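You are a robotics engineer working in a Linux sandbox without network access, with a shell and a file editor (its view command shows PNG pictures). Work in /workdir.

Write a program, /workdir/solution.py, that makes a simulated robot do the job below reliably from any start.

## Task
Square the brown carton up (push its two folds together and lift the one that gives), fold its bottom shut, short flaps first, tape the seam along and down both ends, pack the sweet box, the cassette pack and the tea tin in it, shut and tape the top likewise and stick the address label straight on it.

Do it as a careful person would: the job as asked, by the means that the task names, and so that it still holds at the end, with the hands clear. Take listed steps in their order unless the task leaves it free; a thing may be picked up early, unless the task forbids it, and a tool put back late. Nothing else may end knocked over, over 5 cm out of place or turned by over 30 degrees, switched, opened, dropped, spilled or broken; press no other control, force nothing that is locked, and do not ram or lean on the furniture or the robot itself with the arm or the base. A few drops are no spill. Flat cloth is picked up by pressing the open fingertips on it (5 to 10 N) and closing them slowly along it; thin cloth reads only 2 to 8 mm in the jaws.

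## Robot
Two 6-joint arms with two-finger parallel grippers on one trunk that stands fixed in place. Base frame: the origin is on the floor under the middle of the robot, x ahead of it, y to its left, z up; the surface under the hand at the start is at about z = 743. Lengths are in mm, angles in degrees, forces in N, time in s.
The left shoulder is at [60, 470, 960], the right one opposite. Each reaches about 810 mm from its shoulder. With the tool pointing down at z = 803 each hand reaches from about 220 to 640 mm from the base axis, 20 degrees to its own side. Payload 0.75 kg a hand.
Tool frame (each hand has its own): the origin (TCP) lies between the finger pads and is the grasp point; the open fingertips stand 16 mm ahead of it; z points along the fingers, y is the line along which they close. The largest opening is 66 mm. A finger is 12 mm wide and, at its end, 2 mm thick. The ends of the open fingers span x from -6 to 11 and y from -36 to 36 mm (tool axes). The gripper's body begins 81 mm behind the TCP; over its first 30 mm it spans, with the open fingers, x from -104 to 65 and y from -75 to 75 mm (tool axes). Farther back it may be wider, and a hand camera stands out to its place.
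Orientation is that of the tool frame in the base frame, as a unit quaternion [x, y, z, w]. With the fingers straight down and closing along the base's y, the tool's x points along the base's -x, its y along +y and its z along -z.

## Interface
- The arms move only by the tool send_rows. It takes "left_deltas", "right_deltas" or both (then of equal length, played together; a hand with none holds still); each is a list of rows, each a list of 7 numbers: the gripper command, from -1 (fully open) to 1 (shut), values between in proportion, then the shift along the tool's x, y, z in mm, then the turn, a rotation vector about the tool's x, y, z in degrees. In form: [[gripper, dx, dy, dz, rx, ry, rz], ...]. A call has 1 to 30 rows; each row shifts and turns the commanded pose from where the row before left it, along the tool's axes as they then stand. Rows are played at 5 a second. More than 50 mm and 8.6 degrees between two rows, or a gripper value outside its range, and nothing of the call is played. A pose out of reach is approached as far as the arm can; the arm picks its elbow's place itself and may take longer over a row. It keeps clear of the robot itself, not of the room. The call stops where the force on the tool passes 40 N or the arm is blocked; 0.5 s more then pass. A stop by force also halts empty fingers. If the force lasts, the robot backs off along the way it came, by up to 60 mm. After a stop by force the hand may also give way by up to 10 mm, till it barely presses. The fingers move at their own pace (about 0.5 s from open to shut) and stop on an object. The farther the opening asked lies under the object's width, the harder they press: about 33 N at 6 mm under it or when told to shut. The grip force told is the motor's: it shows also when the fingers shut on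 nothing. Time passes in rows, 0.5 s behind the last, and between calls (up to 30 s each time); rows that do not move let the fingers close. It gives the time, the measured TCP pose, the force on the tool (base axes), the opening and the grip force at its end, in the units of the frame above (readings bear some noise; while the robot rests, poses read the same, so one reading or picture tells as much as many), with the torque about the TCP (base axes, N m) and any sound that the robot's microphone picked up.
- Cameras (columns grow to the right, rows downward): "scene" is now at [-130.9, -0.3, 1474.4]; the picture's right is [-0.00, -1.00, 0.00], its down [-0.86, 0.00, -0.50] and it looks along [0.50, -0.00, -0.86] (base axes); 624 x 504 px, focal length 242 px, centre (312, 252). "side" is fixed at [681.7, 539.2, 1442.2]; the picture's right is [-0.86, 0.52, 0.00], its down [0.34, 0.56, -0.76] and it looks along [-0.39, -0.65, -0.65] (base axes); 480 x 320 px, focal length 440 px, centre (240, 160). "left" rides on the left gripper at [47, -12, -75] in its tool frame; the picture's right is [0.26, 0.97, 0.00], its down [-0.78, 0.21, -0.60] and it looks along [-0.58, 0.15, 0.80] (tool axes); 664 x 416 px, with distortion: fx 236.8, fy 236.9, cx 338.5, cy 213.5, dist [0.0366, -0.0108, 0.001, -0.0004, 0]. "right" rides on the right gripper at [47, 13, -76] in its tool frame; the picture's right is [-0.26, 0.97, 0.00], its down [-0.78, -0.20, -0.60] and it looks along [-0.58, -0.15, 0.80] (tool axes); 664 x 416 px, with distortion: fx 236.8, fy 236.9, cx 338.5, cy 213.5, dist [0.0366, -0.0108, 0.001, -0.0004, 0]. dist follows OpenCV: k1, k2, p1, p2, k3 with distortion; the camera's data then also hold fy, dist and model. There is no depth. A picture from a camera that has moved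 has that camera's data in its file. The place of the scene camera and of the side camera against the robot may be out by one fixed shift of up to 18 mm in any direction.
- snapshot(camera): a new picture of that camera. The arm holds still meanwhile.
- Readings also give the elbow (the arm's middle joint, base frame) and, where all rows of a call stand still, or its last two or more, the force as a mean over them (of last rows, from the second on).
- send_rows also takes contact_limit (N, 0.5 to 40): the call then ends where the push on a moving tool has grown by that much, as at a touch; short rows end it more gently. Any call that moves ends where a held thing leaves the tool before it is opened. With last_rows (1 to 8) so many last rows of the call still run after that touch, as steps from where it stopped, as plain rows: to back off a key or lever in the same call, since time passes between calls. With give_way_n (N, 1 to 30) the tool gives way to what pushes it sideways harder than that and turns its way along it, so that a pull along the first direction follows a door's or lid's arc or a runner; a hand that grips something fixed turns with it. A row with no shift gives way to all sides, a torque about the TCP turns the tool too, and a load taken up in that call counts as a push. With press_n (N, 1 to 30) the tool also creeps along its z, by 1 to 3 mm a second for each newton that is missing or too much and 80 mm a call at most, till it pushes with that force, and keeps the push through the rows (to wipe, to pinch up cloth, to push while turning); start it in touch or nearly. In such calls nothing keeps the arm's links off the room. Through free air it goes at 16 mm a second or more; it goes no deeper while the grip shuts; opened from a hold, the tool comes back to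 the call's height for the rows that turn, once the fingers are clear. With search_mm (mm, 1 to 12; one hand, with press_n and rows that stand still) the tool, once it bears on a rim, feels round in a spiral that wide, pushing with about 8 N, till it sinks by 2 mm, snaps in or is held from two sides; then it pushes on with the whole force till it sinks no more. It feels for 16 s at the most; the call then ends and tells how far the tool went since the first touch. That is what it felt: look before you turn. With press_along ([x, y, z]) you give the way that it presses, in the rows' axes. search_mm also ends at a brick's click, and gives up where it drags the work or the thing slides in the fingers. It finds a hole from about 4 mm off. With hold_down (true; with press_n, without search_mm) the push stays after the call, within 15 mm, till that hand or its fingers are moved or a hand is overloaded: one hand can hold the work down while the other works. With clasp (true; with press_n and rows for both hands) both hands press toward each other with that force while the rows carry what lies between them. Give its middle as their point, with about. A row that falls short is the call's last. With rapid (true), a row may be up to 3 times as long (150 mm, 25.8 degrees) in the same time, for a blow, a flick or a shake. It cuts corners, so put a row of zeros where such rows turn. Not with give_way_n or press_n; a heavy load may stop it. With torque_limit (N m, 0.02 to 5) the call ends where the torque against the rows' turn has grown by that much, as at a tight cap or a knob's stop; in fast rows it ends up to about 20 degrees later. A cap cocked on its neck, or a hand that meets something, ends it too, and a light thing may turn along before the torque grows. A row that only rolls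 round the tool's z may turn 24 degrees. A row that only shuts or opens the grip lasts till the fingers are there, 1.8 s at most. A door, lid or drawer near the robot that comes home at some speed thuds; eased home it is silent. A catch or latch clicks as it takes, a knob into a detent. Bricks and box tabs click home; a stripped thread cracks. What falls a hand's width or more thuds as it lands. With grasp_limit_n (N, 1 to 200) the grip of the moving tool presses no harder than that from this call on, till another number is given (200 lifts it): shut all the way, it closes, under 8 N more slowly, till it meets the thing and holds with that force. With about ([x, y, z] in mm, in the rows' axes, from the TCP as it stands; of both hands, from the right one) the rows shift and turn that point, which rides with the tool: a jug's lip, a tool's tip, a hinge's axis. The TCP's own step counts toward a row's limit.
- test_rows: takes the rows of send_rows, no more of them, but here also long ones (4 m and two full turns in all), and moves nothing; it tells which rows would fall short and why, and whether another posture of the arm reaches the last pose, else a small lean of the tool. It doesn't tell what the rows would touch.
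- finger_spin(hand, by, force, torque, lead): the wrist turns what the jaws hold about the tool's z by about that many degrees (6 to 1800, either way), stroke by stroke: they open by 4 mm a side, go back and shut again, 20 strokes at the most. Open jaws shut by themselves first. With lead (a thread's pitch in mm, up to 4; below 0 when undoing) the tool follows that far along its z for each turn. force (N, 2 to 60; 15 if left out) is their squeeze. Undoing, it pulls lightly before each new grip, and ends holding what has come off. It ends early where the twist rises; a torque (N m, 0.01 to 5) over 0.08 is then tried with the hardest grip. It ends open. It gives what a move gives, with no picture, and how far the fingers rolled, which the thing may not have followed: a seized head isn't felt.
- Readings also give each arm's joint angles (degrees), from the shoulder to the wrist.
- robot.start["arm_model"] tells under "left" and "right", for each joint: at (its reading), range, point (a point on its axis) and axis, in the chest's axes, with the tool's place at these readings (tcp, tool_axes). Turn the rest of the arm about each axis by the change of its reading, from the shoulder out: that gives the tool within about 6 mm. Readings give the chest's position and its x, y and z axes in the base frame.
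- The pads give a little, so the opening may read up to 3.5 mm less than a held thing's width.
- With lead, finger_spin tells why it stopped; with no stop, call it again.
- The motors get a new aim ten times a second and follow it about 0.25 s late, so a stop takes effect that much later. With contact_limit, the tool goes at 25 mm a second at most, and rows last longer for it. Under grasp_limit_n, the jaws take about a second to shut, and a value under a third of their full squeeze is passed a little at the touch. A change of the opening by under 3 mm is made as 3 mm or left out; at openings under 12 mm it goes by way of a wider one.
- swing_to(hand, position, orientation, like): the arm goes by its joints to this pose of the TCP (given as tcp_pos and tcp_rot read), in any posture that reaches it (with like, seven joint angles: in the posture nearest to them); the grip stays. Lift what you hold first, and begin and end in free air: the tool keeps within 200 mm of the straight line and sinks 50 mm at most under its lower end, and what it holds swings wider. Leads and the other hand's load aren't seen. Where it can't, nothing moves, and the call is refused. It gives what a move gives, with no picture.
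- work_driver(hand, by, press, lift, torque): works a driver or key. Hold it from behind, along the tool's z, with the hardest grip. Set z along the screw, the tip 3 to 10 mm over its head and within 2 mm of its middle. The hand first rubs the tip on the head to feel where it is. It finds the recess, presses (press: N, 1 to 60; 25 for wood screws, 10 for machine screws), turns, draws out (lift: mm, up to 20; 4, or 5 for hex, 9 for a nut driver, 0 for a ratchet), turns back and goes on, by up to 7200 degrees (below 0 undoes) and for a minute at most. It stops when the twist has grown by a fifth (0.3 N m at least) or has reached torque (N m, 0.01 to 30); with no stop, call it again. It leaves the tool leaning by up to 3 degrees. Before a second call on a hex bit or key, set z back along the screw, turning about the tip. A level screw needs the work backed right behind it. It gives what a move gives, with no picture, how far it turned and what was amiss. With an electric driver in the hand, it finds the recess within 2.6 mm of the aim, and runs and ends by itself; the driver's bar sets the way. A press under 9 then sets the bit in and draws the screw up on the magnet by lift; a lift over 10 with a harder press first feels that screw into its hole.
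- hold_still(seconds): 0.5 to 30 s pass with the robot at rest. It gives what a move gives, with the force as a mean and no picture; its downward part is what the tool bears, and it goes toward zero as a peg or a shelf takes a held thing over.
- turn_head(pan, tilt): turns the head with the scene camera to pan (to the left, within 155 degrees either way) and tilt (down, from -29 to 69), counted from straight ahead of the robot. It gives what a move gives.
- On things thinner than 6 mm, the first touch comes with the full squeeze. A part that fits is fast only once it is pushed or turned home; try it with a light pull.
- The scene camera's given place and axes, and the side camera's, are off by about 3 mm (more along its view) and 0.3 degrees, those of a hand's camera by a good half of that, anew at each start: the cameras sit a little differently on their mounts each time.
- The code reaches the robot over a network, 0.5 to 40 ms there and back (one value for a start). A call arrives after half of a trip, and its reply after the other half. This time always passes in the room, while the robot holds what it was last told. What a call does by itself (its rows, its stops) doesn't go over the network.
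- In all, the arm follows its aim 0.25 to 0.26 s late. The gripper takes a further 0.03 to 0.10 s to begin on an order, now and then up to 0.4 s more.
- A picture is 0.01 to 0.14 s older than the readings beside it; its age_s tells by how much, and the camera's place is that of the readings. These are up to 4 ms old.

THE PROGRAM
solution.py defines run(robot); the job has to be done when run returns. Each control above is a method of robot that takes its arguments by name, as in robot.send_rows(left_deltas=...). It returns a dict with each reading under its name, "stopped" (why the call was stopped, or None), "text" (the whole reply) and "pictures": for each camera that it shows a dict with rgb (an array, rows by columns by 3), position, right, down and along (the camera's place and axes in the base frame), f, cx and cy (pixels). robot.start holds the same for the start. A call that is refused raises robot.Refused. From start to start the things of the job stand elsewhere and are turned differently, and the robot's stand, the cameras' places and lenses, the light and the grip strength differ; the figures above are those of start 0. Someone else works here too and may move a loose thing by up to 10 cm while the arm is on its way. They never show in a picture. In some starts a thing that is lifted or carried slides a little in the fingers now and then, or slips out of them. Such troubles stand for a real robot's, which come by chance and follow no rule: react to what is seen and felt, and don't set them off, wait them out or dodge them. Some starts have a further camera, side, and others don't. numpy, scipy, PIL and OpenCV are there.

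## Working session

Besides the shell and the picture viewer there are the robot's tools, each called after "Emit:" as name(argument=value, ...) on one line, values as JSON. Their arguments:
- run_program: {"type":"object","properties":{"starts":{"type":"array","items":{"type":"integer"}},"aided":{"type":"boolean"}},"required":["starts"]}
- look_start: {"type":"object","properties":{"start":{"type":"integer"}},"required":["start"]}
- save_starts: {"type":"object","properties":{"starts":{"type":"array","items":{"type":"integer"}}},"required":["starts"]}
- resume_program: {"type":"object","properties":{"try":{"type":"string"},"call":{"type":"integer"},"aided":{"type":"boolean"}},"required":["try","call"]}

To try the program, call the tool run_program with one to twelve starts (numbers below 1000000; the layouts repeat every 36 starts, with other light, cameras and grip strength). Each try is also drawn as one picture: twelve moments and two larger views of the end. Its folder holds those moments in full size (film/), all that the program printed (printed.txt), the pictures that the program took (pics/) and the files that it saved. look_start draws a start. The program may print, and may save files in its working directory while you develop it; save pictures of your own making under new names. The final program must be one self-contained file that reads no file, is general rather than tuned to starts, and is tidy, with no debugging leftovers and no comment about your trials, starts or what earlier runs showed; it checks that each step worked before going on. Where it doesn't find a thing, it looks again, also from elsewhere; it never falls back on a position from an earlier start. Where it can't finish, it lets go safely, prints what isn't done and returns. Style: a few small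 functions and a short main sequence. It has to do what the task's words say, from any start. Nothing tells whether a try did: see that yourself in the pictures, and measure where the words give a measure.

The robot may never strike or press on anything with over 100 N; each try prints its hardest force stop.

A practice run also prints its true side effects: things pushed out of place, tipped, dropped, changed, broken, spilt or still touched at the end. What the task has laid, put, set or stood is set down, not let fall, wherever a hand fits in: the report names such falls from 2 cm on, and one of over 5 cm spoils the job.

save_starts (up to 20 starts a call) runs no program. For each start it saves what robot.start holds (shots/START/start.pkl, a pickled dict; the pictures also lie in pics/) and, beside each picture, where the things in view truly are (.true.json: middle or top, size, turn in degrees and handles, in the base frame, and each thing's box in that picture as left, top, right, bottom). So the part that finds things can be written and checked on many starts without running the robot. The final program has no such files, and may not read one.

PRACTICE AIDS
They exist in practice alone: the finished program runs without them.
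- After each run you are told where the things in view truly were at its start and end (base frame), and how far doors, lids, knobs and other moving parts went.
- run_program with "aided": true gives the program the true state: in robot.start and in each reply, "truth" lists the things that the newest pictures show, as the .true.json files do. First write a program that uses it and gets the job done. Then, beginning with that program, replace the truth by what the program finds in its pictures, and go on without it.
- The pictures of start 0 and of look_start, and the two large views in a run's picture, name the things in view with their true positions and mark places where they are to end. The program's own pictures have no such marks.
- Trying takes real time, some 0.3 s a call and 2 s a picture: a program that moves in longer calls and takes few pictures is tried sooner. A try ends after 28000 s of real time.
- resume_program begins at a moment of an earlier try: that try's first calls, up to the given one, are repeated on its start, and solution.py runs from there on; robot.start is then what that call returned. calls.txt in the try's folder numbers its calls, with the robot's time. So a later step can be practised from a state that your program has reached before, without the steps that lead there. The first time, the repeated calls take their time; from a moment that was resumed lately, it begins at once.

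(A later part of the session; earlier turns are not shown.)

```bash
cd /workdir && cat src/p6_ways.py
```

```text
# ---------------------------------------------------------------- the hands' paths
# A path is a dict of legs, each a list of aims. These functions give the paths that a hand may take for one step.
# B is the carton's pose, with x along its seam and z up; F is the place on the table under it.

TIP, PAD = np.array([9.0, 0, 16]), np.array([2.0, 0, 16])       # the fingers' end: its edge under the camera, its middle


def raised(T, height):
    return pose(UP * height) @ T


def pointing(azimuth, lean):
    """The fingers point down, but by so much toward the azimuth, with the hand's camera beneath."""
    return rot(UP * azimuth) @ rot(Y * (180 - lean))


def touch(B, place, R, force=ZERO, width=None, point=TIP):
    return Aim(B @ pose(place - R @ point, R), B[:3, :3] @ force, point, width)


def drag_paths(start, goal, hand, alone=False):
    """Draw the flat carton over the table under the fingertips. One hand alone leads it; it takes both to turn it."""
    way = apply(inv(start), goal[:3, 3])
    spot = X * 50 + way / norm(way / (80, 45, 1) + 1e-6) if alone else X * (-90 if hand == "left" else 95)
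    for lean, azimuth in itertools.product((10, 14), (0, 30, -30) if hand == "left" else (180, 140, 90, 270)):
        def aim(F, height, push=0):
            return touch(F, spot + UP * (height + np.interp(spot[0], (-110, 40), (7, 12))), pointing(azimuth, lean), -UP * push, 0, PAD)

        yield {"near": [aim(start, 45), aim(start, 12)], "feel": [aim(start, 0, push) for push in (0, 5, 10, 10)],
               "carry": [aim(F, -1, 7) for F in (start, goal)], "leave": [aim(goal, 3), aim(goal, 45)]}


def unturned(start, goal):
    """Where the flat carton is drawn to before it is turned."""
    return pose(apply(goal, X * 30) - apply(start, X * 30)) @ start


def square_paths(F, hand, squeeze=0, level=11, opened=0):
    """Push the folds together and lift the right one in an arc; then draw it far past square, as the card springs back.

    While the push is hard, the left fingers stand edgewise, so that they do not wedge in between the layers."""
    for sway, way in itertools.product((0, 12), (1, -1)):
        def aim(u, height, tilt, force=ZERO):
            spin = np.interp(tilt, (26, 38), (90, 0)) * (hand == "left")
            R = rot(X * sway) @ axes((SIDE[hand] * sin(tilt), 0, -cos(tilt)), (sin(spin), -way * cos(spin), 0))
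            width, point = (0, (2 + 5 * sin(spin), -2 * way * cos(spin), 16)) if hand == "left" else (66, (2, -33 * way, 12))
            return touch(F, (u, 0, height), R, force, width, np.array(point, float))

        def by_fold(gap, above, push=0):
            return aim(LENGTH / 2 + WIDTH * cos(opened) + gap, max(level + above, WIDTH * sin(opened) + above / 2), 17, -X * push)

        def arc(angle):
            angle = max(angle, opened + 3)
            fold = np.array([LENGTH + WIDTH * cos(angle), 0, WIDTH * sin(angle)])
            force = np.interp(angle, (8, 25, 50), (squeeze + 4, 13, 6)) * unit(fold)
            if hand == "left":
                return aim(-107, 1, np.interp(angle, (10, 95), (20, 49)), force * X - 2 * UP)
            return aim(fold[0] - 108, fold[2], 18.5 - angle / 10, -force)

        def over(angle, push, above=0):
            return aim(112 + WIDTH * cos(angle), 14 + WIDTH * sin(angle) + above, -5, -(UP + X / 4) * push)

        if hand == "left":
            path = {"near": [aim(-123, 60, 20), aim(-123, 14, 20)], "feel": [aim(-123, 2, 20, -UP * push) for push in (0, 5, 10, 10)],
                    "touch": [aim(u, 1, 20, X * squeeze * (u > -110) - 2 * UP) for u in (-123, -123, -111, -109, -109, -109)],
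                    "pop": [aim(-108, 1, tilt, X * squeeze - 2 * UP) for tilt in (20, 20, 18, 16, 18, 20, 23, 25, 23, 20)]}
            rest = {"leave": [aim(-112, 3, 46), aim(-150, 45, 46), aim(-215, 105, 46)]}
        else:
            path = {"near": [by_fold(18, 50), by_fold(14, 6)],
                    "feel": [aim(274, 3.5, 17, -UP * push) if opened < 15 else by_fold(14, 6) for push in (0, 5, 10, 10)],
                    "touch": [*[by_fold(gap, 0) for gap in (12, 9, 1)], *[by_fold(0, 0, squeeze)] * 3], "pop": [by_fold(0, 14, squeeze)] * 10}
            rest = {"press": [aim(122, 146, 10, -9 * UP - 4 * X), aim(122, 160, -2, -9 * UP - 2 * X)],
                    "over": [*[over(a, 9) for a in (90, 100, 110, 120)], over(120, 5, -29)], "back": [over(120, 0, -18), over(118, 0, 62)]}
        yield {**path, "start": [arc(15), arc(25), arc(36)], "lift": [arc(50), arc(65), arc(85)], **rest}


def clasp(poses, side, spot, width, squeeze, attitude):
    """Press on an end wall of the carton through a list of its poses; attitude(B) is the hand's, in the carton's axes."""
    def aim(B, gap, force=0):
        return touch(B, (-side * (END + gap), *spot), attitude(B), side * X * force, width, PAD)

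    start, end = poses[0], poses[-1]
    return {"touch": [aim(start, 22), aim(start, 8), aim(start, 0), aim(start, 0, squeeze)],
            "carry": [aim(B, 0, squeeze) for B in [*dense(poses, 25, 7), end]], "leave": [aim(end, 0), aim(end, 6), aim(end, 22)]}


def roll_paths(B, F, angle, hand):
    """Lift the carton, roll it about its seam and set it down at F. The fingertips only grip when nearly square on it.

    The left ones are close together, so that both of the right ones come to bear and the carton cannot pivot."""
    flip = angle == -180
    lifted, end = raised(B, F[2, 3] + 185 - B[2, 3]), raised(F, 185) @ turn(X * 180 * flip)
    poses = [B, lifted, lifted @ turn(X * angle / 2), end, raised(end, (LID if flip else STAND) - 185)]
    for roll in (0, -15, 15, -30, 30):
        R = rot(X * (angle + roll)) @ axes(SIDE[hand] * X, -UP)
        yield clasp(poses, SIDE[hand], (0, -22 if flip else -8), 26 if hand == "left" else 66, 11,
                    lambda B: R @ rot(Y * -10 * (B[2, :3] @ R[:, 0])))


def slide_paths(poses, hand):
    """Slide the standing carton between the backs of the shut fingers."""
    side = SIDE[hand]
    for sway, way in itertools.product((0, -20, 20, -40, 45), (1, -1)):
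        R = rot(X * sway) @ axes((side * sin(32), 0, -cos(32)), -way * Y)
        yield clasp(poses, side, (-52, 20), 0, 4, lambda B: R)


def flap_point(u, side, angle, radius, off):
    """A point by a long flap that is folded inward by the angle, so far off its middle plane to the outside."""
    return u, side * (HINGE[1] - radius * sin(angle) + off * cos(angle)), 53 + radius * cos(angle) + off * sin(angle)


def flare_paths(B, hand, _):
    """Fold a long flap outward."""
    side = SIDE[hand]
    legs = {"fold": [(0, 115, -22), (0, 55, -22), *[(-angle, 52, -4) for angle in range(0, 109, 18)]], "leave": [(-60, 52, -25), (-10, 115, -25)]}
    for lean, azimuth in itertools.product((30, 42), (0, -25, 25)):
        R = pointing(90 - 90 * side + azimuth, lean)
        yield {leg: [touch(B, flap_point(-8 * side, side, *point), R, width=0) for point in arc] for leg, arc in legs.items()}


SHORT_ARC = [(-35, 60), (-5, 55), (20, 42), (35, 22), (38, -2)]     # inward and upward from a short flap's hinge


def tuck_paths(B, hand, _):
    """Fold a short flap of the empty carton right in and pinch it to its wall, so that it stays down."""
    side = SIDE[hand]
    legs = {"fold": [*[(*point, 66) for point in (*SHORT_ARC, (33, -15), (26, -27))], (22, -27, 50), (18, -27, 35), (14, -27, 16)],
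            "leave": [(18, -27, 35), (26, -27, 66), (33, -15, 66), (38, 0, 66), (10, 105, 66)]}
    for tilt in (10, 20, 0, 25):
        R = rot(-Y * side * tilt) @ pointing(90, 25)
        yield {leg: [touch(B, (side * (inward - HINGE[0]), 45, 49 + up), R, width=width, point=16 * UP - Y * side * width / 2)
                     for inward, up, width in points] for leg, points in legs.items()}


def shut_paths(B, hand, flaps):
    """Both hands fold the short flaps. The left one straddles the far long flap and pinches it over them for the right one to press."""
    for lean, azimuth in itertools.product((45, 55, 35), (0, 15, -15)) if hand == "left" else ():
        def aim(inward, up, tilt, width=66, back=0):
            R = rot(X * tilt) @ pointing(azimuth, lean)
            place = np.array([inward - HINGE[0], 33 - flaps[FAR] / 4, 49 + up]) - R[:, 2] * back
            return touch(B, place, R, width=width, point=TIP - Y * (width / 2 + 1))

        pinch, out = [aim(*SHORT_ARC[-1], 50, width) for width in (66, 55, 44, 33, 22, 22, 22, 22)], [aim(38, 3, 50, 36, 80)] * 3
        yield {"fold": [*[aim(*point, 0.8 * flaps[FAR]) for point in SHORT_ARC], *pinch, aim(38, 3, 50, 36), *out], "leave": out}
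    for lean, azimuth in itertools.product((35, 45, 28), (160, 135, 180)) if hand == "right" else ():
        def aim(*place, push=0):
            return touch(B, place, pointing(azimuth, lean), -UP * push, 0)

        short, over = [aim(HINGE[0] - inward, -15, 49 + up) for inward, up in SHORT_ARC], [aim(75, -20, 140), aim(50, 46, 140), *[aim(50, 40, 75)] * 3]
        yield {"fold": [*short, *short[-1:] * 5, *over, aim(50, 38, LID), aim(50, 38, LID, push=14)],
               "leave": [aim(50, 38, LID + up) for up in (10, 50, 85)]}


def fold_paths(B, hand, flaps):
    """Both hands fold the long flaps, pushing against each other. A hand whose flap is far ahead backs the carton's wall instead."""
    angle = flaps[FAR if hand == "left" else NEAR]
    legs = {"fold": [(angle, 53, 32, 0), *[(a, 53, 3, 0) for a in np.linspace(angle, 50, 5)], (70, 53, 3, 6), (88, 53, 2, 12)],
            "leave": [(75, 53, 5, 0), (45, 53, 12, 0), (35, 53, 75, 0)]}
    if angle > flaps[LONG].min() + 30:
        legs = {"fold": [(0, -12, 32, 0), *[(0, -12, 2, 0)] * 7], "leave": [(0, up, 32, 0) for up in (-12, 60)]}
    for leans, azimuth in itertools.product([(60, 45), (50, 45), (60, 53)], (-40, -25, -55) if hand == "left" else (115, 135, 90)):
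        yield {leg: [touch(B, flap_point(0, SIDE[hand], *point), pointing(azimuth, np.interp(point[0], (20, 70), leans)), -UP * push, 0)
                     for *point, push in arc] for leg, arc in legs.items()}


def hold_path(B):
    """The left hand comes down with a finger on either long flap. Once the tape holds them, it moves beside the seam."""
    legs = {"hold": [(-60, 26, 80, -35, 66, 0), (-60, 24, 38, -35, 66, 0), (-60, 8, 20, -35, 66, 2), (-60, 2, 3, -35, 66, 6),
                     (-60, 0, 3, -50, 66, 6), (-60, 0, 0, -50, 66, 14)],
            "press": [(-60, 0, 0, -50, 66, 14)],
            "aside": [(-60, 0, 9, -50, 66, 0), (-45, 58, 8, -55, 0, 0), (-45, 58, 0, -55, 0, 0), (-45, 58, 0, -55, 0, 18)]}
    return {leg: [touch(B, (u, v, LID + up), pointing(azimuth, 50), -UP * push, width) for u, v, up, azimuth, width, push in points]
            for leg, points in legs.items()}


def shove_paths(G, goal):
    """Slide the tape gun over the table by its handle."""
    for lean, azimuth in itertools.product((0, 15, -15, 30, -30), (0, 180)):
        aims = [touch(T, (-52, -17.5, 12), pointing(azimuth, lean), point=PAD) for T in (raised(G, 65), G, goal, raised(goal, 65))]
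        yield {"touch": [aim._replace(width=56) for aim in aims[:2]], "carry": aims[2:3], "leave": aims[3:]}


def righting_paths(G, roll):
    """Lay the fallen tape gun flat again. On its edge, it is tipped past its balance; upside down, it is reared on its roller and spun."""
    fallen = TOPPLED["tape gun"][roll]
    arc = [apply(turn(Y * angle, X * 165) @ fallen, (-135, -17.5, 28)) for angle in range(0, 66, 13)]
    for lean, spin, way in itertools.product((25, 10, 40, -5, -20), (0, 180), (1, -1)):
        R = pointing(0, lean) @ rot(UP * spin)
        poses = [turn(-X * roll * share, Y * 28 * sin(roll)) @ pose(apply(fallen, (-60, -17.5, 28)), R) for share in (0, 0.33, 0.66)]
        if roll == 180:
            poses = [pose(place, rot(pointing(0, 25)[:, 2] * way * angle) @ R)
                     for angle, places in ((0, arc), (90, arc[-1:]), (180, arc[::-1])) for place in places]
        aims = [Aim(G @ inv(fallen) @ T) for T in (poses[0] @ pose(UP * -65), *poses, poses[-1] @ pose(UP * -65))]
        yield {"touch": [aim._replace(width=56) for aim in aims[:2]], "carry": aims[2:-1], "leave": aims[-1:]}


def nudge_paths(F, way):
    """Push the feeder back by its front, beneath the label."""
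    for azimuth in (90, 70, 110, 55, 125):
        def aim(y, push=0):
            return touch(F, (0, y - 50, 32), pointing(azimuth, 60), Y * push, 0)

        yield {"touch": [aim(-55), aim(-6)], "carry": [aim(0, 3), aim(way + 4, 7)], "leave": [aim(way - 55)]}


GUN_GRIP = pose((-56, -17.5, 24), axes((cos(50), 0, -sin(50)), UP))
GUN_HELD = pose((-56, -17.5, 24), axes((cos(39), 0, -sin(39)), UP))
CANT = 15       # the roller leans on its free end, which keeps the gun's side plate off the carton


def rolling(B, grip, u, down, face, slant, twist=0, push=0, v=0):
    """The roller bears on the carton so far along and below its top; face is -90 on the first end, 0 on top, 90 on the last.

    The gun slants by so much from the upright, and the hand is turned on by twist, as the gun yields in its grip."""
    normal, travel = np.array([-sin(face), 0, cos(face)]), np.array([-cos(face), 0, -sin(face)])
    R = rot(-travel * CANT) @ axes(-Y, (sin(slant), 0, -cos(slant))) @ rot(X * twist / 2)
    T = B @ pose((u, v, LID - down) + 17.5 * normal, R) @ pose(-ROLLER) @ turn(-UP * twist, grip[:3, 3]) @ grip
    return Aim(T, B[:3, :3] @ (0.35 * travel - normal) * push, apply(inv(grip), ROLLER))


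TAPING = {"near": [(END + 25, 20, -90, 12), (END + 22, 62, -90, 12)],
          "up": [(END + 2, 62, -90, 12), (END, 48, -90, 12, 8, 4), (END, 0, -90, 20, 8, 4), (END, 0, -45, 22, 6, 3),
                 (END - 10, 0, 0, 22, 4, 3), (80, 0, 0, 14, 2, 5), (55, 0, 0, 3, 0, 8), (30, 0, 0, 3, 0, 8)],
          "along": [(-95, 0, 0, 3, 0, 8), (-END - 4, 0, 0, 10, 0, 5), (-END - 10, -5, 45, 30, -2), (-END - 14, 19, 90, 66, -3, 0, -4)],
          "down": [(-END, 17, 90, 66, -3, 4, -4), (-END + 2, 19, 90, 66, -4, 7, -4), (-END + 3, 61, 90, 61, -4, 7, -4)],
          "cut": [(-END, 63, 90, 42, -5, 3), (-END - 25, 58, 90, 46, -3), (-END - 30, -40, 90, 30)]}


def tape_path(B, grip):
    return {leg: [rolling(B, grip, *point) for point in points] for leg, points in TAPING.items()}


def look_paths(B, hand):
    """Look at an end wall."""
    for lean, turned in itertools.product((15, 30, 0), (0, -25, 25, -45, 45)):
        R = pointing(90 - 90 * SIDE[hand] + turned, lean)
        yield {"at": [touch(B, (-SIDE[hand] * END, 0, LID + 10) + 75 * np.cross(UP, R[:, 1]), R, width=66)]}


def glance_paths(place, azimuth):
    """Look at a place from some way off."""
    for lean, turned in itertools.product((30, 10, 50, -15), (0, -25, 25)):
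        yield {"at": [touch(pose(), place, pointing(azimuth + turned, lean), width=66, point=UP * 190)]}


# Where each of the goods is to stand in the carton (x, y, turn) and how far the hand leans that puts it there.
PACKING = {"sweet box": (-25, 21, 8, 0), "cassette pack": (-30, -30, 8, 0), "tea tin": (72, -22, 0, 28)}


def goods_grip(name, azimuth, lean, off_centre=0):
    """A low thing is held by the very fingertips, to keep the gripper's body high."""
    length, width, height = GOODS[name]
    return pose((off_centre * (width - length) * cos(azimuth), 0, max(height - 15, 32)), pointing(azimuth, lean)) @ pose(X * -2)


def jaws_for(name):
    return min(GOODS[name][1] + 22, 66) if name in GOODS else 56


def pick_paths(name, T, grip):
    """Straight down or, where something is in that way, along the fingers."""
    alike = range(0, 360, {"tea tin": 30, "tape gun": 360}.get(name, 180))
    ends = [T] if T[2, 2] > 0.5 else [T, T @ turn(Y * 180, UP * GOODS[name][2] / 2)]
    poses = [P for P in (end @ turn(UP * angle) @ grip for end in ends for angle in alike) if abs(P[2, 1]) < 0.1 < -P[2, 2]]
    ways = [(P, UP) for P in poses] + [(P, P[:3, 2] / P[2, 2]) for P in poses if name in GOODS and P[2, 2] > -0.95]
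    heights = range(55, -1, -11) if name in GOODS else (1, 0)
    return ({"at": [Aim(pose(way * height) @ P, width=jaws_for(name)) for height in heights]} for P, way in ways)


def packing_grips(name):
    lean = PACKING[name][3]
    return [goods_grip(name, 0, lean), goods_grip(name, 180, -1.3 * lean)]


def pack_path(B, name, grip):
    """Into the middle of the carton's mouth, sideways and down onto its floor."""
    x, y, turned, _ = PACKING[name]
    places = [(0.6 * x, -25, 105), (0.7 * x, 0.6 * y, 45), (x, y, 25), (x, y, -35), (x, y, -47)]
    aims = [Aim(B @ pose(place, rot(UP * turned)) @ grip) for place in places]
    return {"lower": aims, "leave": aims[::-1]}


def label_aim(L, R, y, height, width):
    """The jaws lie over and under the near end of the label, whose middle is at L."""
    return touch(L, (0, y, height), R, width=width, point=PAD - 9 * UP)


def label_grips():
    for azimuth, way in itertools.product((0, 25, -25, 50, -50, 75, -75), (1, -1)):
        yield rot(X * -29) @ rot(UP * azimuth) @ axes(Y, way * X)


def peel_path(feeder, R):
    L = feeder @ OFFERED
    return {"near": [label_aim(L, R, -80, 8, 26), label_aim(L, R, -68, 8, 26)], "touch": [label_aim(L, R, -35, 8, 26)],
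            "lift": [label_aim(L, R, -35, 34, 0), label_aim(L, R, -43, 80, 0)]}


def lay_path(L, R):
    return {"lay": [label_aim(L, R, *place, 0) for place in ((-22, 80), (-22, 46), (-30, 29), (-34, 16), (-35, 10))],
            "leave": [label_aim(L, R, *place, 14) for place in ((-35, 15), (-35, 15), (-35, 15), (-68, 15), (-100, 45))]}


def smooth_paths(L):
    """Press the label's far end down, and all of it once the other hand has let go."""
    dabs = [(x, y, *dab) for y in (-30, 0, 30) for x in (-16, 16) for dab in ((8, 0), (0, 0), (0, 7), (0, 7), (8, 0))]
    legs = {"press": [(0, 25, 50, 0), (0, 25, 8, 0), (0, 25, 0, 0), (0, 25, 0, 7), (0, 25, 0, 7)], "dab": [(0, 25, 8, 0), *dabs, (16, 30, 50, 0)]}
    for lean, azimuth in itertools.product((25, 35, 45), (-90, -115, -65, -140, -40, -165, -15)):
        yield {leg: [touch(L, place, pointing(azimuth, lean), -UP * push, 0) for *place, push in points] for leg, points in legs.items()}
```

```bash
cd /workdir && cat src/p7_plan.py
```

```text
# ---------------------------------------------------------------- where to work


def lattice(low, high):
    return np.array(list(itertools.product(*(np.linspace(a, b, int((b - a) / 45) + 2) for a, b in zip(low, high)))))


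# The room that the carton takes up when flat, while it is squared and rolled, when it stands, and with its flaps spread.
FLAT_ROOM = lattice((-112, -129, 0), (262, 129, 8))
SQUARING_ROOM = np.vstack([lattice((-112, -129, 0), (200, 129, 160)), lattice((200, -129, 0), (255, 129, 50)),
                           apply(pose(X * -112, rot(Y * -45)), lattice((0, -129, 0), (0, 129, 155))), lattice((-END, -151, 120), (END, 151, 260))])
STANDING_ROOM = lattice((-END, -FLANK, 0), (END, FLANK, 260))
SPREAD_ROOM = lattice((-END, -155, 98), (END, 155, 150))
SHELF = np.array([(55, -85), (55, 80), (-50, 0)])      # the goods wait on the robot's plate, where both arms reach
SHELVED = block(pose(UP * PLATE_TOP), (-125, -105, 0), (110, 100, 70))
ASIDE = ("table", "carton", *GOODS)


def places_near(place, x, y, turns):
    """Places round the given one, the nearest first."""
    shifts = [shift + UP * turned for shift in grid(x, y, 25) for turned in turns]
    return [place[:3] + shift for shift in sorted(shifts, key=lambda shift: norm(shift * (1, 1, 4)))]


def best_place(places, ratings):
    """The place whose worst rating is best, and that rating. Early places need not be as good as late ones."""
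    best = -20, places[0]
    for i, place in enumerate(places):
        needed, worst = best[0] + 0.5, 99
        for rating in ratings(place):
            worst = min(worst, rating)
            if worst < needed:
                break
        else:
            best = worst, place
        if best[0] > (3 if i == 0 else 6 - i / 80):
            break
    return best


class Plan:
    """Where the tape gun and the label's feeder are to be, where the carton is squared and rolled, and where it is packed and taped."""

    def __init__(self, cell):
        self.cell, self.home, plans = cell, {name: cell.state[name] for name in ("tape gun", "feeder")}, []
        for back, aside in itertools.product((0, 34), (0, 60, 150)):
            cell.state.update(self.home, feeder=cell.place(cell.spot(self.home["feeder"]) @ pose(Y * back)))
            rating, gun = best_place(places_near(self.home["tape gun"][:3] - Y * aside, 250, 25 if aside else 150, range(-30, 46, 15)), self.gun_ratings)
            cell.state["tape gun"] = np.array([*gun, 0])
            squaring, self.square = best_place(places_near(np.array([380, -130, -90]), 125, 150, range(-14, 15, 7)), self.square_ratings)
            taping, tape = best_place(places_near(np.array([410, -110, -40]), 125, 175, range(-20, 31, 10)), self.tape_ratings)
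            plans.append((min(rating, squaring, taping), gun, cell.state["feeder"], self.square, tape))
            if plans[-1][0] > 1.5:
                break
        cell.state.update({name: place.copy() for name, place in self.home.items()})
        self.rating, self.gun, self.feeder, self.square, self.tape = max(plans, key=first)

    def rate(self, hand, paths, but=ASIDE, load=NO_LOAD, shelved=True):
        return self.cell.arms.choose(hand, paths, [SHELVED] * shelved + self.cell.obstacles(*but), load)[0]

    def clearance(self, room, poses, overhang, but=ASIDE):
        """Rates how freely something gets through these poses on the table."""
        points = apply(dense(poses, 40, 10), room)
        parts = [part for part in self.cell.obstacles(*but) if part is not PLATE or room is not FLAT_ROOM]
        parts.append(block(self.cell.frame("feeder") @ OFFERED, (-30, -45, -45), (30, 45, 0)))
        beyond = distance(points[:, room[:, 2] == 0] - UP * 12, self.cell.parts("table")).max(1)
        gaps = np.minimum(distance(points, parts).min(1) - 8, overhang - beyond) / 2
        return gaps[-1] if gaps.min() > gaps[0] - 1 else gaps.min()

    def gun_ratings(self, place):
        home, G, but = self.cell.frame("tape gun"), self.cell.spot(place), ("table", "tape gun", *GOODS)
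        yield self.rate("right", [{"at": [Aim(G @ GUN_GRIP, width=56)]}], but)
        if steps(home, G, 1, 1) > 1:
            yield self.clearance(np.vstack([lattice((-153, -28, 0), (-20, -7, 43)), lattice((-20, -55, 0), (153, 55, 55))]), [home, G], 20, but)
            yield self.rate("right", shove_paths(home, G), but)

    def square_ratings(self, place):
        start, F = self.cell.spot(self.cell.state["carton"]), self.cell.spot(place)
        halfway = unturned(start, F)
        yield min(self.clearance(SQUARING_ROOM, [F], 90), self.clearance(STANDING_ROOM, [F], 25))
        yield self.clearance(FLAT_ROOM, [start, halfway, F], 85) + 4
        for hand in SIDE:
            yield self.rate(hand, tuck_paths(raised(F, STAND), hand, 0))
            yield self.rate(hand, roll_paths(raised(F, STAND), F, -180, hand))
            yield self.rate(hand, roll_paths(F @ pose((20, 0, FLANK), rot(X * 90)), F, -90, hand))
            yield self.rate(hand, square_paths(F, hand))
            yield self.rate(hand, drag_paths(halfway, F, hand))
        yield self.rate("right", drag_paths(start, halfway, "right", True))

    def tape_ratings(self, place):
        start, F = self.cell.spot(self.square), self.cell.spot(place)
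        B, low = raised(F, STAND), raised(F, LID)
        yield self.clearance(STANDING_ROOM, [start, F], 25)
        yield self.clearance(np.vstack([STANDING_ROOM, SPREAD_ROOM]), [F], 25)
        for T, turned in itertools.product((B, low), (-4, 4)):
            yield self.rate("right", [tape_path(T @ turn(UP * turned), GUN_HELD)], (*ASIDE, "tape gun"), load_of("tape gun", GUN_HELD), T is B)
        for hand in SIDE:
            yield min(self.rate(hand, fold_paths(B, hand, np.zeros(4))), self.rate(hand, fold_paths(low, hand, np.array([-60, 90, 40, 90]))))
            yield min(self.rate(hand, shut_paths(low, hand, [-60] * 4)), self.rate(hand, flare_paths(low, hand, 0)))
            yield self.rate(hand, slide_paths([raised(start, LID), low], hand))
        yield min(self.rate("left", [hold_path(T)]) for T in (B, low))
        for name in GOODS:
            yield self.rate("right", (pack_path(low, name, grip) for grip in packing_grips(name)))

    def labelling(self, B):
        """The best way to label the carton at B: its rating, the grip, the hands that lay and press, and the label's pose on it."""
        arms, parts = self.cell.arms, self.cell.obstacles("table", "carton")
        box, low_box = (block(B, (-END, -FLANK, -LID), (END, FLANK, top)) for top in (LID, LID - 16))
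        places = [pose((0, 36 * side, LID), rot(UP * turned)) for side in (-1, 1) for turned in (-90, 90)]

        def rated(R, hands):
            peeling = arms.rate(hands[0], peel_path(self.cell.frame("feeder"), R), [box, *self.cell.obstacles(*ASIDE, "feeder")])[0]
            laying, L = max(((arms.rate(hands[0], lay_path(B @ L, R), [low_box, *parts])[0], L) for L in places), key=first)
            pressing = arms.choose(hands[1], smooth_paths(B @ L), parts)[0] if min(peeling, laying) > -6 else -6
            return min(peeling, laying, pressing), R, hands, L

        return best_of(itertools.starmap(rated, itertools.product(label_grips(), itertools.permutations(SIDE))), 4)

    def label_ratings(self, place):
        start, F = self.cell.spot(self.cell.state["carton"]), self.cell.spot(place)
        if steps(start, F, 1, 1) > 1:
            yield self.clearance(STANDING_ROOM, [start, F], 10)
            yield min(self.rate(hand, slide_paths([raised(start, LID), raised(F, LID)], hand)) for hand in SIDE)
        yield 3 * self.labelling(raised(F, LID))[0]

    def label_place(self):
        return best_place(places_near(self.cell.state["carton"], 50, 225, [0])[::2], self.label_ratings)[1]
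```

```bash
cd /workdir && cat src/p8_steps.py src/p9_main.py
```

```text
# ---------------------------------------------------------------- the steps of the job


def moved(path, shift):
    return {leg: [aim._replace(T=shift @ aim.T) for aim in aims] for leg, aims in path.items()}


def both(paths, hands=SIDE):
    """The same kind of path for either hand."""
    return {hand: lambda T, hand=hand: paths(T, hand) for hand in hands}


class Job:
    def __init__(self, robot):
        self.cell = Cell(robot)
        self.arms, self.state = self.cell.arms, self.cell.state

    def reach(self, hand, paths, but, above=0, alone=False):
        """Choose a path and take the hand to its start, or so high above it. If it works alone, the other one makes way."""
        rating, postures, path = self.arms.choose(hand, paths, self.cell.obstacles("table", *but), self.arms[hand].load)
        if rating < -6:
            raise Failed(f"the {hand} hand does not get at the {but[0]}")
        if alone and self.arms.room(hand, postures, [])[0].min() < MARGIN:
            self.park(OTHER[hand])
        self.arms.travel(hand, shifted(hand, postures[0], UP * above), next(iter(path.values()))[0].width)
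        return path

    def approach(self, name, above=0, **ways):
        """Take the hands to a thing and look at it from there. Each way gives a hand's paths for a pose of the thing."""
        for _ in range(3):
            before, paths = self.cell.frame(name), {}
            for hand, way in ways.items():
                paths[hand] = self.reach(hand, way(before), [name], above, not (paths or self.arms[OTHER[hand]].force.any()))
            self.cell.locate(name, *ways)
            if steps(before, self.cell.frame(name), 12, 5) == 1:
                return {hand: moved(path, self.cell.frame(name) @ inv(before)) for hand, path in paths.items()}
        raise Failed(f"the {name} is not where it was seen")

    def ground(self, paths):
        """Feel for what lies under the fingertips. Gives the paths shifted to the height at which each hand meets it."""
        self.arms.follow(paths, near=10, feel=5)
        return {hand: moved(path, pose(UP * np.clip((self.arms[hand].tool - self.arms[hand].aim)[2, 3], -9, 9))) for hand, path in paths.items()}

    def expect(self, name, place, length=15, angle=6):
        """Check that a thing has come to lie where it was taken."""
        self.state[name] = np.array((*place, 0)[:4], float)
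        self.cell.locate(name, *SIDE)
        return steps(self.cell.spot(place), self.cell.spot(self.state[name]), length, angle) == 1

    def rise(self, hand, shift=UP * 80, step=20):
        self.arms.swing(hand, [shifted(hand, self.arms[hand].q, shift * share) for share in (0.4, 1)], step)

    def sink(self, hand, T, way=UP):
        posture = self.arms[hand].posture(T)
        self.arms.swing(hand, [shifted(hand, posture, way * height) for height in (60, 30, 0)], 12)

    def park(self, *hands):
        for hand in hands:
            self.arms.travel(hand, PARK)

    def feel(self, hand):
        """Look how a hand holds its load."""
        self.cell.locate_held(hand)
        return self.arms[hand].load.grip

    def pick(self, hand, name, grip):
        """Lift a thing. The tape gun is held loosely at first, so that its handle comes to lean on the gripper."""
        top, *_, bottom = self.approach(name, 15 if name in GOODS else 70, **{hand: lambda T: pick_paths(name, T, grip)})[hand]["at"]
        way = (top.T - bottom.T)[:3, 3] / (top.T - bottom.T)[2, 3]
        self.sink(hand, bottom.T, way)
        self.arms.grip(hand, GOODS[name][1] - 15 if name in GOODS else 0, 12)
        self.arms[hand].load = load_of(name, grip if name in GOODS else GUN_HELD)
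        self.rise(hand, way * 100, 15)
        if name not in GOODS:
            self.arms.grip(hand, 0)

    def put(self, hand, place):
        """Set down what a hand holds."""
        arm = self.arms[hand]
        name, grip = arm.load[:2]

        def resting(grip):
            return self.cell.spot(place) @ (pose(grip[:3, 3], GUN_GRIP[:3, :3]) if name == "tape gun" else grip)

        self.reach(hand, [{"at": [Aim(resting(grip))]}], [name], 65)
        self.sink(hand, raised(resting(self.feel(hand)), -1))
        arm.load, self.state[name], self.cell.toppled[name] = NO_LOAD, np.array((*place, 0)[:4], float), 0
        self.arms.grip(hand, jaws_for(name))
        self.rise(hand)
        self.cell.locate(name, hand)

    def shelving(self, name, spot):
        """The best way to take one of the goods to a spot on the plate: its rating, the hand, the grip and the place."""
        cell, arms = self.cell, self.arms

        def rated(hold, hand, azimuth):
            grip, parts = goods_grip(name, azimuth, *hold), cell.obstacles("table", name)
            places = [(*spot, turned, PLATE_TOP - self.state["table"][3]) for turned in (0, 180, 30, -30, 150, 210)]
            aims = [Aim(raised(cell.spot(place), 12) @ grip, width=66) for place in places]
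            putting, place = best_of((arms.rate(hand, {"at": [aim]}, parts, load_of(name, grip))[0], place) for aim, place in zip(aims, places))
            return min(putting, arms.choose(hand, pick_paths(name, cell.frame(name), grip), parts)[0]), name, hand, grip, place

        holds = [[55], [62]] if cell.toppled.get(name) else [[0], [20], [-20], [35], [-35], [38, 0.2], [-30, -0.2]]
        return best_of(itertools.starmap(rated, itertools.product(holds, SIDE, (0, 180))), 6)

    def shelve(self):
        """Move one of the goods to a free spot on the plate: of those that are not there yet, the one that is easiest to get at."""
        places = {name: self.state[name][:2] for name in GOODS if name in self.state}
        waiting = [name for name, place in places.items() if norm(SHELF - place).min() > 30 or self.cell.toppled.get(name)]

        def free_spot(name):
            return max(SHELF, key=lambda spot: min([70, *[norm(places[other] - spot) for other in places if other != name]]))

        if waiting:
            _, name, hand, grip, place = max((self.shelving(name, free_spot(name)) for name in waiting), key=first)
            self.park(OTHER[hand])
            self.pick(hand, name, grip)
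            self.put(hand, place)

    def handle_gun(self, ways, force=200):
        paths = self.approach("tape gun", right=ways)
        self.arms.follow(paths, touch=10)
        self.arms.grip("right", 0, force)
        self.arms.follow(paths, carry=12)
        self.arms.grip("right", 56)
        self.arms.follow(paths, leave=15)

    def shove_gun(self, place):
        """Get the tape gun to lie flat at a place, unless it does."""
        cell = self.cell
        if cell.toppled.get("tape gun"):
            self.handle_gun(lambda G: righting_paths(G, cell.toppled["tape gun"]), 20)
            self.rise("right")
            self.recover("tape gun", ["right"])
        if cell.toppled.get("tape gun"):
            raise Failed("the tape gun does not lie flat")
        if steps(cell.frame("tape gun"), cell.spot(place), 18, 9) > 1:
            self.handle_gun(lambda G: shove_paths(G, cell.spot(place)))
            if not self.expect("tape gun", place, 18, 9):
                raise Failed("the tape gun is not in place")

    def nudge_feeder(self, place):
        def ways(F):
            return nudge_paths(F, min((inv(F) @ self.cell.spot(place))[1, 3], 35))

        if norm(place - self.state["feeder"]) > 15:
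            hand = max(SIDE, key=lambda hand: self.arms.choose(hand, ways(self.cell.frame("feeder")), TRUNK)[0])
            self.arms.follow(self.approach("feeder", **{hand: ways}), touch=12, carry=5, leave=15)
            self.expect("feeder", place)

    def drag(self, place):
        """Draw the flat carton to where it can be squared, and turn it there."""
        goal = self.cell.spot(place)
        for _ in range(4):
            if steps(self.floor(), goal, 14, 5) == 1:
                return
            halfway = unturned(self.floor(), goal)
            hands, end = (["right"], halfway) if steps(self.floor(), halfway, 30, 1) > 1 else (SIDE, goal)
            beyond = end @ turn(UP * 3 * np.sign(round(rotvec(inv(self.floor()) @ end)[2])))
            paths = self.approach("carton", **both(lambda _, hand: drag_paths(self.floor(), beyond, hand, end is halfway), hands))
            self.arms.follow(self.ground(paths), carry=8, leave=15)
            self.expect("carton", (*end[:2, 3], heading(end[:3, 0])))
        if steps(self.floor(), goal, 25, 8) > 1:
            raise Failed("the carton does not follow the fingers")

    def floor(self):
        return self.cell.spot(self.state["carton"])

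    def square(self):
        arms, state = self.arms, self.state

        def span():
            return norm(np.subtract(*[apply(arms[hand].tool, paths[hand]["pop"][0].point) for hand in SIDE]))

        for grasp in ((14, 13), (14, 15), (17, 11), (17, 14)):
            paths = self.ground(self.approach("carton", **both(lambda _, hand: square_paths(self.floor(), hand, *grasp, state["square"][0]))))
            arms.follow(paths, touch=6)
            flat = span()
            arms.follow(paths, pop=8, start=10)
            if span() < flat - 9 or state["square"][0] > 15:
                break
            arms.move(10, **{hand: (path["near"] + path["touch"] + path["start"])[::-1] for hand, path in paths.items()})
        else:
            raise Failed("neither fold gives")
        state["square"][0] = 89
        arms.follow(paths, lift=12, press=4, leave=20, over=10)
        arms.wait(8)
        arms.follow(paths, back=10)
        self.cell.locate("carton", *SIDE)
        if abs(state["square"][0] - 90) > 12:
            raise Failed("the carton does not stay square")

    def roll(self, angle, place):
        """Stand the carton up by a quarter turn, or turn it over."""
        paths = self.approach("carton", **both(lambda B, hand: roll_paths(B, self.cell.spot(place), angle, hand)))
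        self.arms.follow(paths, touch=12, carry=22, leave=12)
        self.state.update(carton=np.array([*place, 0.0]), flaps=np.zeros(4))
        if not self.cell.rolled(angle == -180):
            raise Failed("the carton does not turn with the hands")

    def slide(self, place):
        """Take the standing carton to a place, unless it is there."""
        goal = self.cell.spot(place)
        for _ in range(3):
            if steps(self.floor(), goal, 17, 6) > 1:
                paths = self.approach("carton", **both(lambda B, hand: slide_paths([B, goal @ inv(self.floor()) @ B], hand)))
                self.arms.follow(paths, touch=12, carry=20, leave=12)
                self.expect("carton", place)
        if steps(self.floor(), goal, 35, 12) > 1:
            raise Failed("the carton does not follow the hands")

    def check_flaps(self, flaps, angles, share):
        before = self.state["flaps"].copy()
        self.state["flaps"][flaps] = angles
        self.cell.locate("carton", *SIDE)
        self.cell.track_flaps(self.cell.views, before)
        if (self.state["flaps"][flaps] / angles).min() < share:
            raise Failed("the flaps do not stay folded")

    def fold(self, ways):
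        """Both hands fold some flaps and hold them for the card to set."""
        paths = self.approach("carton", **both(lambda B, hand: ways(B, hand, self.state["flaps"])))
        self.arms.follow(paths, fold=10)
        self.arms.wait(3)
        return paths

    def bend(self, place, ways, flaps, angles):
        """Fold some flaps so that they come to rest at about these angles."""
        self.slide(place)
        self.arms.follow(self.fold(ways), leave=15)
        self.check_flaps(flaps, angles, 0.6)

    def shut(self):
        """Fold the long flaps. The left hand takes both of them over and stays on the seam."""
        if not self.cell.taped:
            self.arms.move(15, left=self.fold(fold_paths)["left"]["leave"])
            self.check_flaps(LONG, (88, 45), 0.5)
        self.arms.follow(self.approach("carton", left=lambda B: [hold_path(B)]), hold=10)
        self.rise("right")
        self.check_flaps(LONG, 88, 0.85)

    def bring(self, name, grip, path):
        """The right hand fetches a thing to the start of its path on the carton. Gives that path for the thing as it is held."""
        self.pick("right", name, grip)
        self.approach("carton", right=lambda B: [path(B, self.arms["right"].load.grip)])
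        return path(self.cell.frame("carton"), self.feel("right"))

    def tape(self, place, rest):
        """Shut the long flaps, run the gun up one end, along the seam and down the other end, and lay it down."""
        cell, self.state["flaps"][LONG] = self.cell, np.minimum(self.state["flaps"][LONG], 48)
        self.slide(place)
        self.shut()
        paths = {"right": self.attempt(["right"], self.fetch_gun, rest), "left": hold_path(cell.frame("carton"))}
        self.arms.follow(paths, press=10, near=10, up=5, aside=12, along=7, down=4, cut=8)
        self.attempt(["right"], self.return_gun, rest)
        self.rise("left")
        cell.taped, self.state["square"][0] = True, 90
        self.approach("carton", **both(look_paths))
        gaps = cell.tape_gaps()
        cell.taped = (gaps < END).sum() < 85
        if len(gaps):
            raise Flawed("the tape has gaps") if cell.taped else Failed("the tape does not stick")

    def fetch_gun(self, rest):
        self.shove_gun(rest)
        return self.bring("tape gun", GUN_GRIP, tape_path)

    def return_gun(self, rest):
        if self.arms["right"].load.name:
            self.put("right", rest)
        self.shove_gun(rest)

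    def pack(self, place, name):
        arms, cell = self.arms, self.cell
        if not self.packed(name):
            self.shelve()
            self.slide(place)
            self.park("left")
            B, parts = cell.frame("carton"), cell.obstacles("table", "carton")
            _, grip = best_of((arms.rate("right", pack_path(B, name, grip), parts)[0], grip) for grip in packing_grips(name))
            paths = {"right": self.bring(name, grip, lambda B, grip: pack_path(B, name, grip))}
            arms.follow(paths, lower=12)
            T, arms["right"].load = cell.frame(name), NO_LOAD
            self.state[name] = np.array([*T[:2, 3], heading(T[:3, 0]), 8])
            arms.grip("right", GOODS[name][1] + 8)
            arms.follow(paths, leave=20)
            cell.locate(name, "right")
        if not self.packed(name):
            raise Lost(name)
        del self.state[name]

    def packed(self, name):
        return (np.abs(apply(inv(self.cell.frame("carton")), self.cell.frame(name)[:3, 3]))[:2] < HINGE).all()

    def label(self, plan):
        """One hand peels the label and lays it on a long flap; the other one presses it on."""
        arms, cell = self.arms, self.cell
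        _, R, (hand, other), L = plan.labelling(cell.frame("carton"))
        paths = self.approach("feeder", **{hand: lambda F: [peel_path(F, R)]})
        arms.follow(paths, near=6, touch=6)
        arms.grip(hand, 0)
        arms.follow(paths, lift=6)
        paths = self.approach("carton", **{hand: lambda B: [lay_path(B @ L, R)]})
        self.state["label"] = cell.place(cell.frame("feeder") @ OFFERED)
        if cell.score(cell.views, "label")[0] > 0.4:
            raise Failed("the label stays on its feeder")
        self.state["label"] = cell.place(cell.frame("carton") @ L)
        arms.follow(paths, lay=7)
        paths[other] = self.reach(other, smooth_paths(cell.frame("label")), ["carton"])
        arms.follow(paths, press=8, leave=6, dab=8)

    def check_label(self):
        self.approach("carton", **both(look_paths))
        found = self.cell.track(self.cell.views, "label") > 0.25
        if not (found and self.packed("label") and abs(wrap(self.state["label"][2] - self.state["carton"][2], 90)) < 6):
            raise Failed("the label is not straight on the carton")

    def recover(self, name, hands):
        """Look all over for a lost thing, from more and more sides, and closely where it seems to be."""
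        cell, expected, hands = self.cell, self.state[name], [hand for hand in hands if not self.arms[hand].load.name]
        for posture, scout in zip([PARK, *SURVEY[[0, 3, 3, 5]]], itertools.cycle(hands[::-1])):
            with contextlib.suppress(Failed):
                self.arms.travel(scout, posture, 66)
            views = [cell.snap(camera) for camera in ("scene", *hands)]
            if cell.seek(views, name) < 0.25:
                continue
            place = cell.frame(name)[:3, 3]
            hand = min(hands, key=lambda hand: norm(place - SHOULDER[hand]))
            for azimuth in heading(place - SHOULDER[hand]) + np.array([-50, 50]):
                with contextlib.suppress(Failed):
                    self.reach(hand, glance_paths(place, azimuth), ["table"])
                    views.append(cell.snap(hand))
            if cell.seek(views, name) > 0.55:
                return
        self.state[name] = expected
        raise Failed(f"the {name} is not to be found")

    def let_go(self, hands):
        """Get the hands clear and put back what they hold, as far as that goes."""
        def put_back(hand):
            if self.arms[hand].load.name:
                self.put(hand, self.state[self.arms[hand].load.name])

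        for action, hand in itertools.product((self.arms.ease, self.rise, put_back, self.park), hands):
            with contextlib.suppress(Failed):
                action(hand)

    def attempt(self, hands, step, *arguments):
        """Try a step a few times. After a failure these hands get clear, and what is lost is looked for."""
        for tries_left in (3, 2, 1, 0):
            try:
                return step(*arguments)
            except Failed as failure:
                self.let_go(hands)
                if not tries_left:
                    raise
                if isinstance(failure, Lost):
                    self.recover(failure.name, hands)
# ---------------------------------------------------------------- the job


def sequence(job):
    """The steps in their order: what each is for, and how it is done."""
    yield "finding the things", job.cell.survey
    plan = Plan(job.cell)
    for _ in range(len(GOODS) + 1):
        yield "making room", job.shelve
    yield "making room", job.shove_gun, plan.gun
    yield "making room", job.nudge_feeder, plan.feeder
    yield "making room", job.drag, plan.square
    yield "squaring the carton", job.square
    yield "standing it up", job.roll, -90, plan.square
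    yield "shutting its bottom", job.bend, plan.square, tuck_paths, SHORT, 90
    yield "taping its bottom", job.tape, plan.tape, plan.gun
    yield "turning it over", job.slide, plan.square
    yield "turning it over", job.roll, -180, plan.square
    yield "spreading its flaps", job.bend, plan.tape, flare_paths, LONG, -60
    for name in GOODS:
        yield f"packing the {name}", job.pack, plan.tape, name
    yield "shutting its top", job.bend, plan.tape, shut_paths, [*SHORT, FAR], (88, 88, 40)
    yield "taping its top", job.tape, plan.tape, plan.gun
    yield "putting the tape gun back", job.shove_gun, plan.home["tape gun"]
    yield "labelling it", job.slide, plan.label_place()
    yield "labelling it", job.label, plan
    yield "labelling it", job.check_label
    yield "taking the hands away", job.park, *SIDE


def run(robot):
    job = Job(robot)
    for purpose, *step in sequence(job):
        try:
            job.attempt(SIDE, *step)
        except Flawed as flaw:
            print(f"Not done well: {purpose} ({flaw}).")
        except Failed as failure:
            print(f"Not done: {purpose}, and all that follows it ({failure}).")
            return
```

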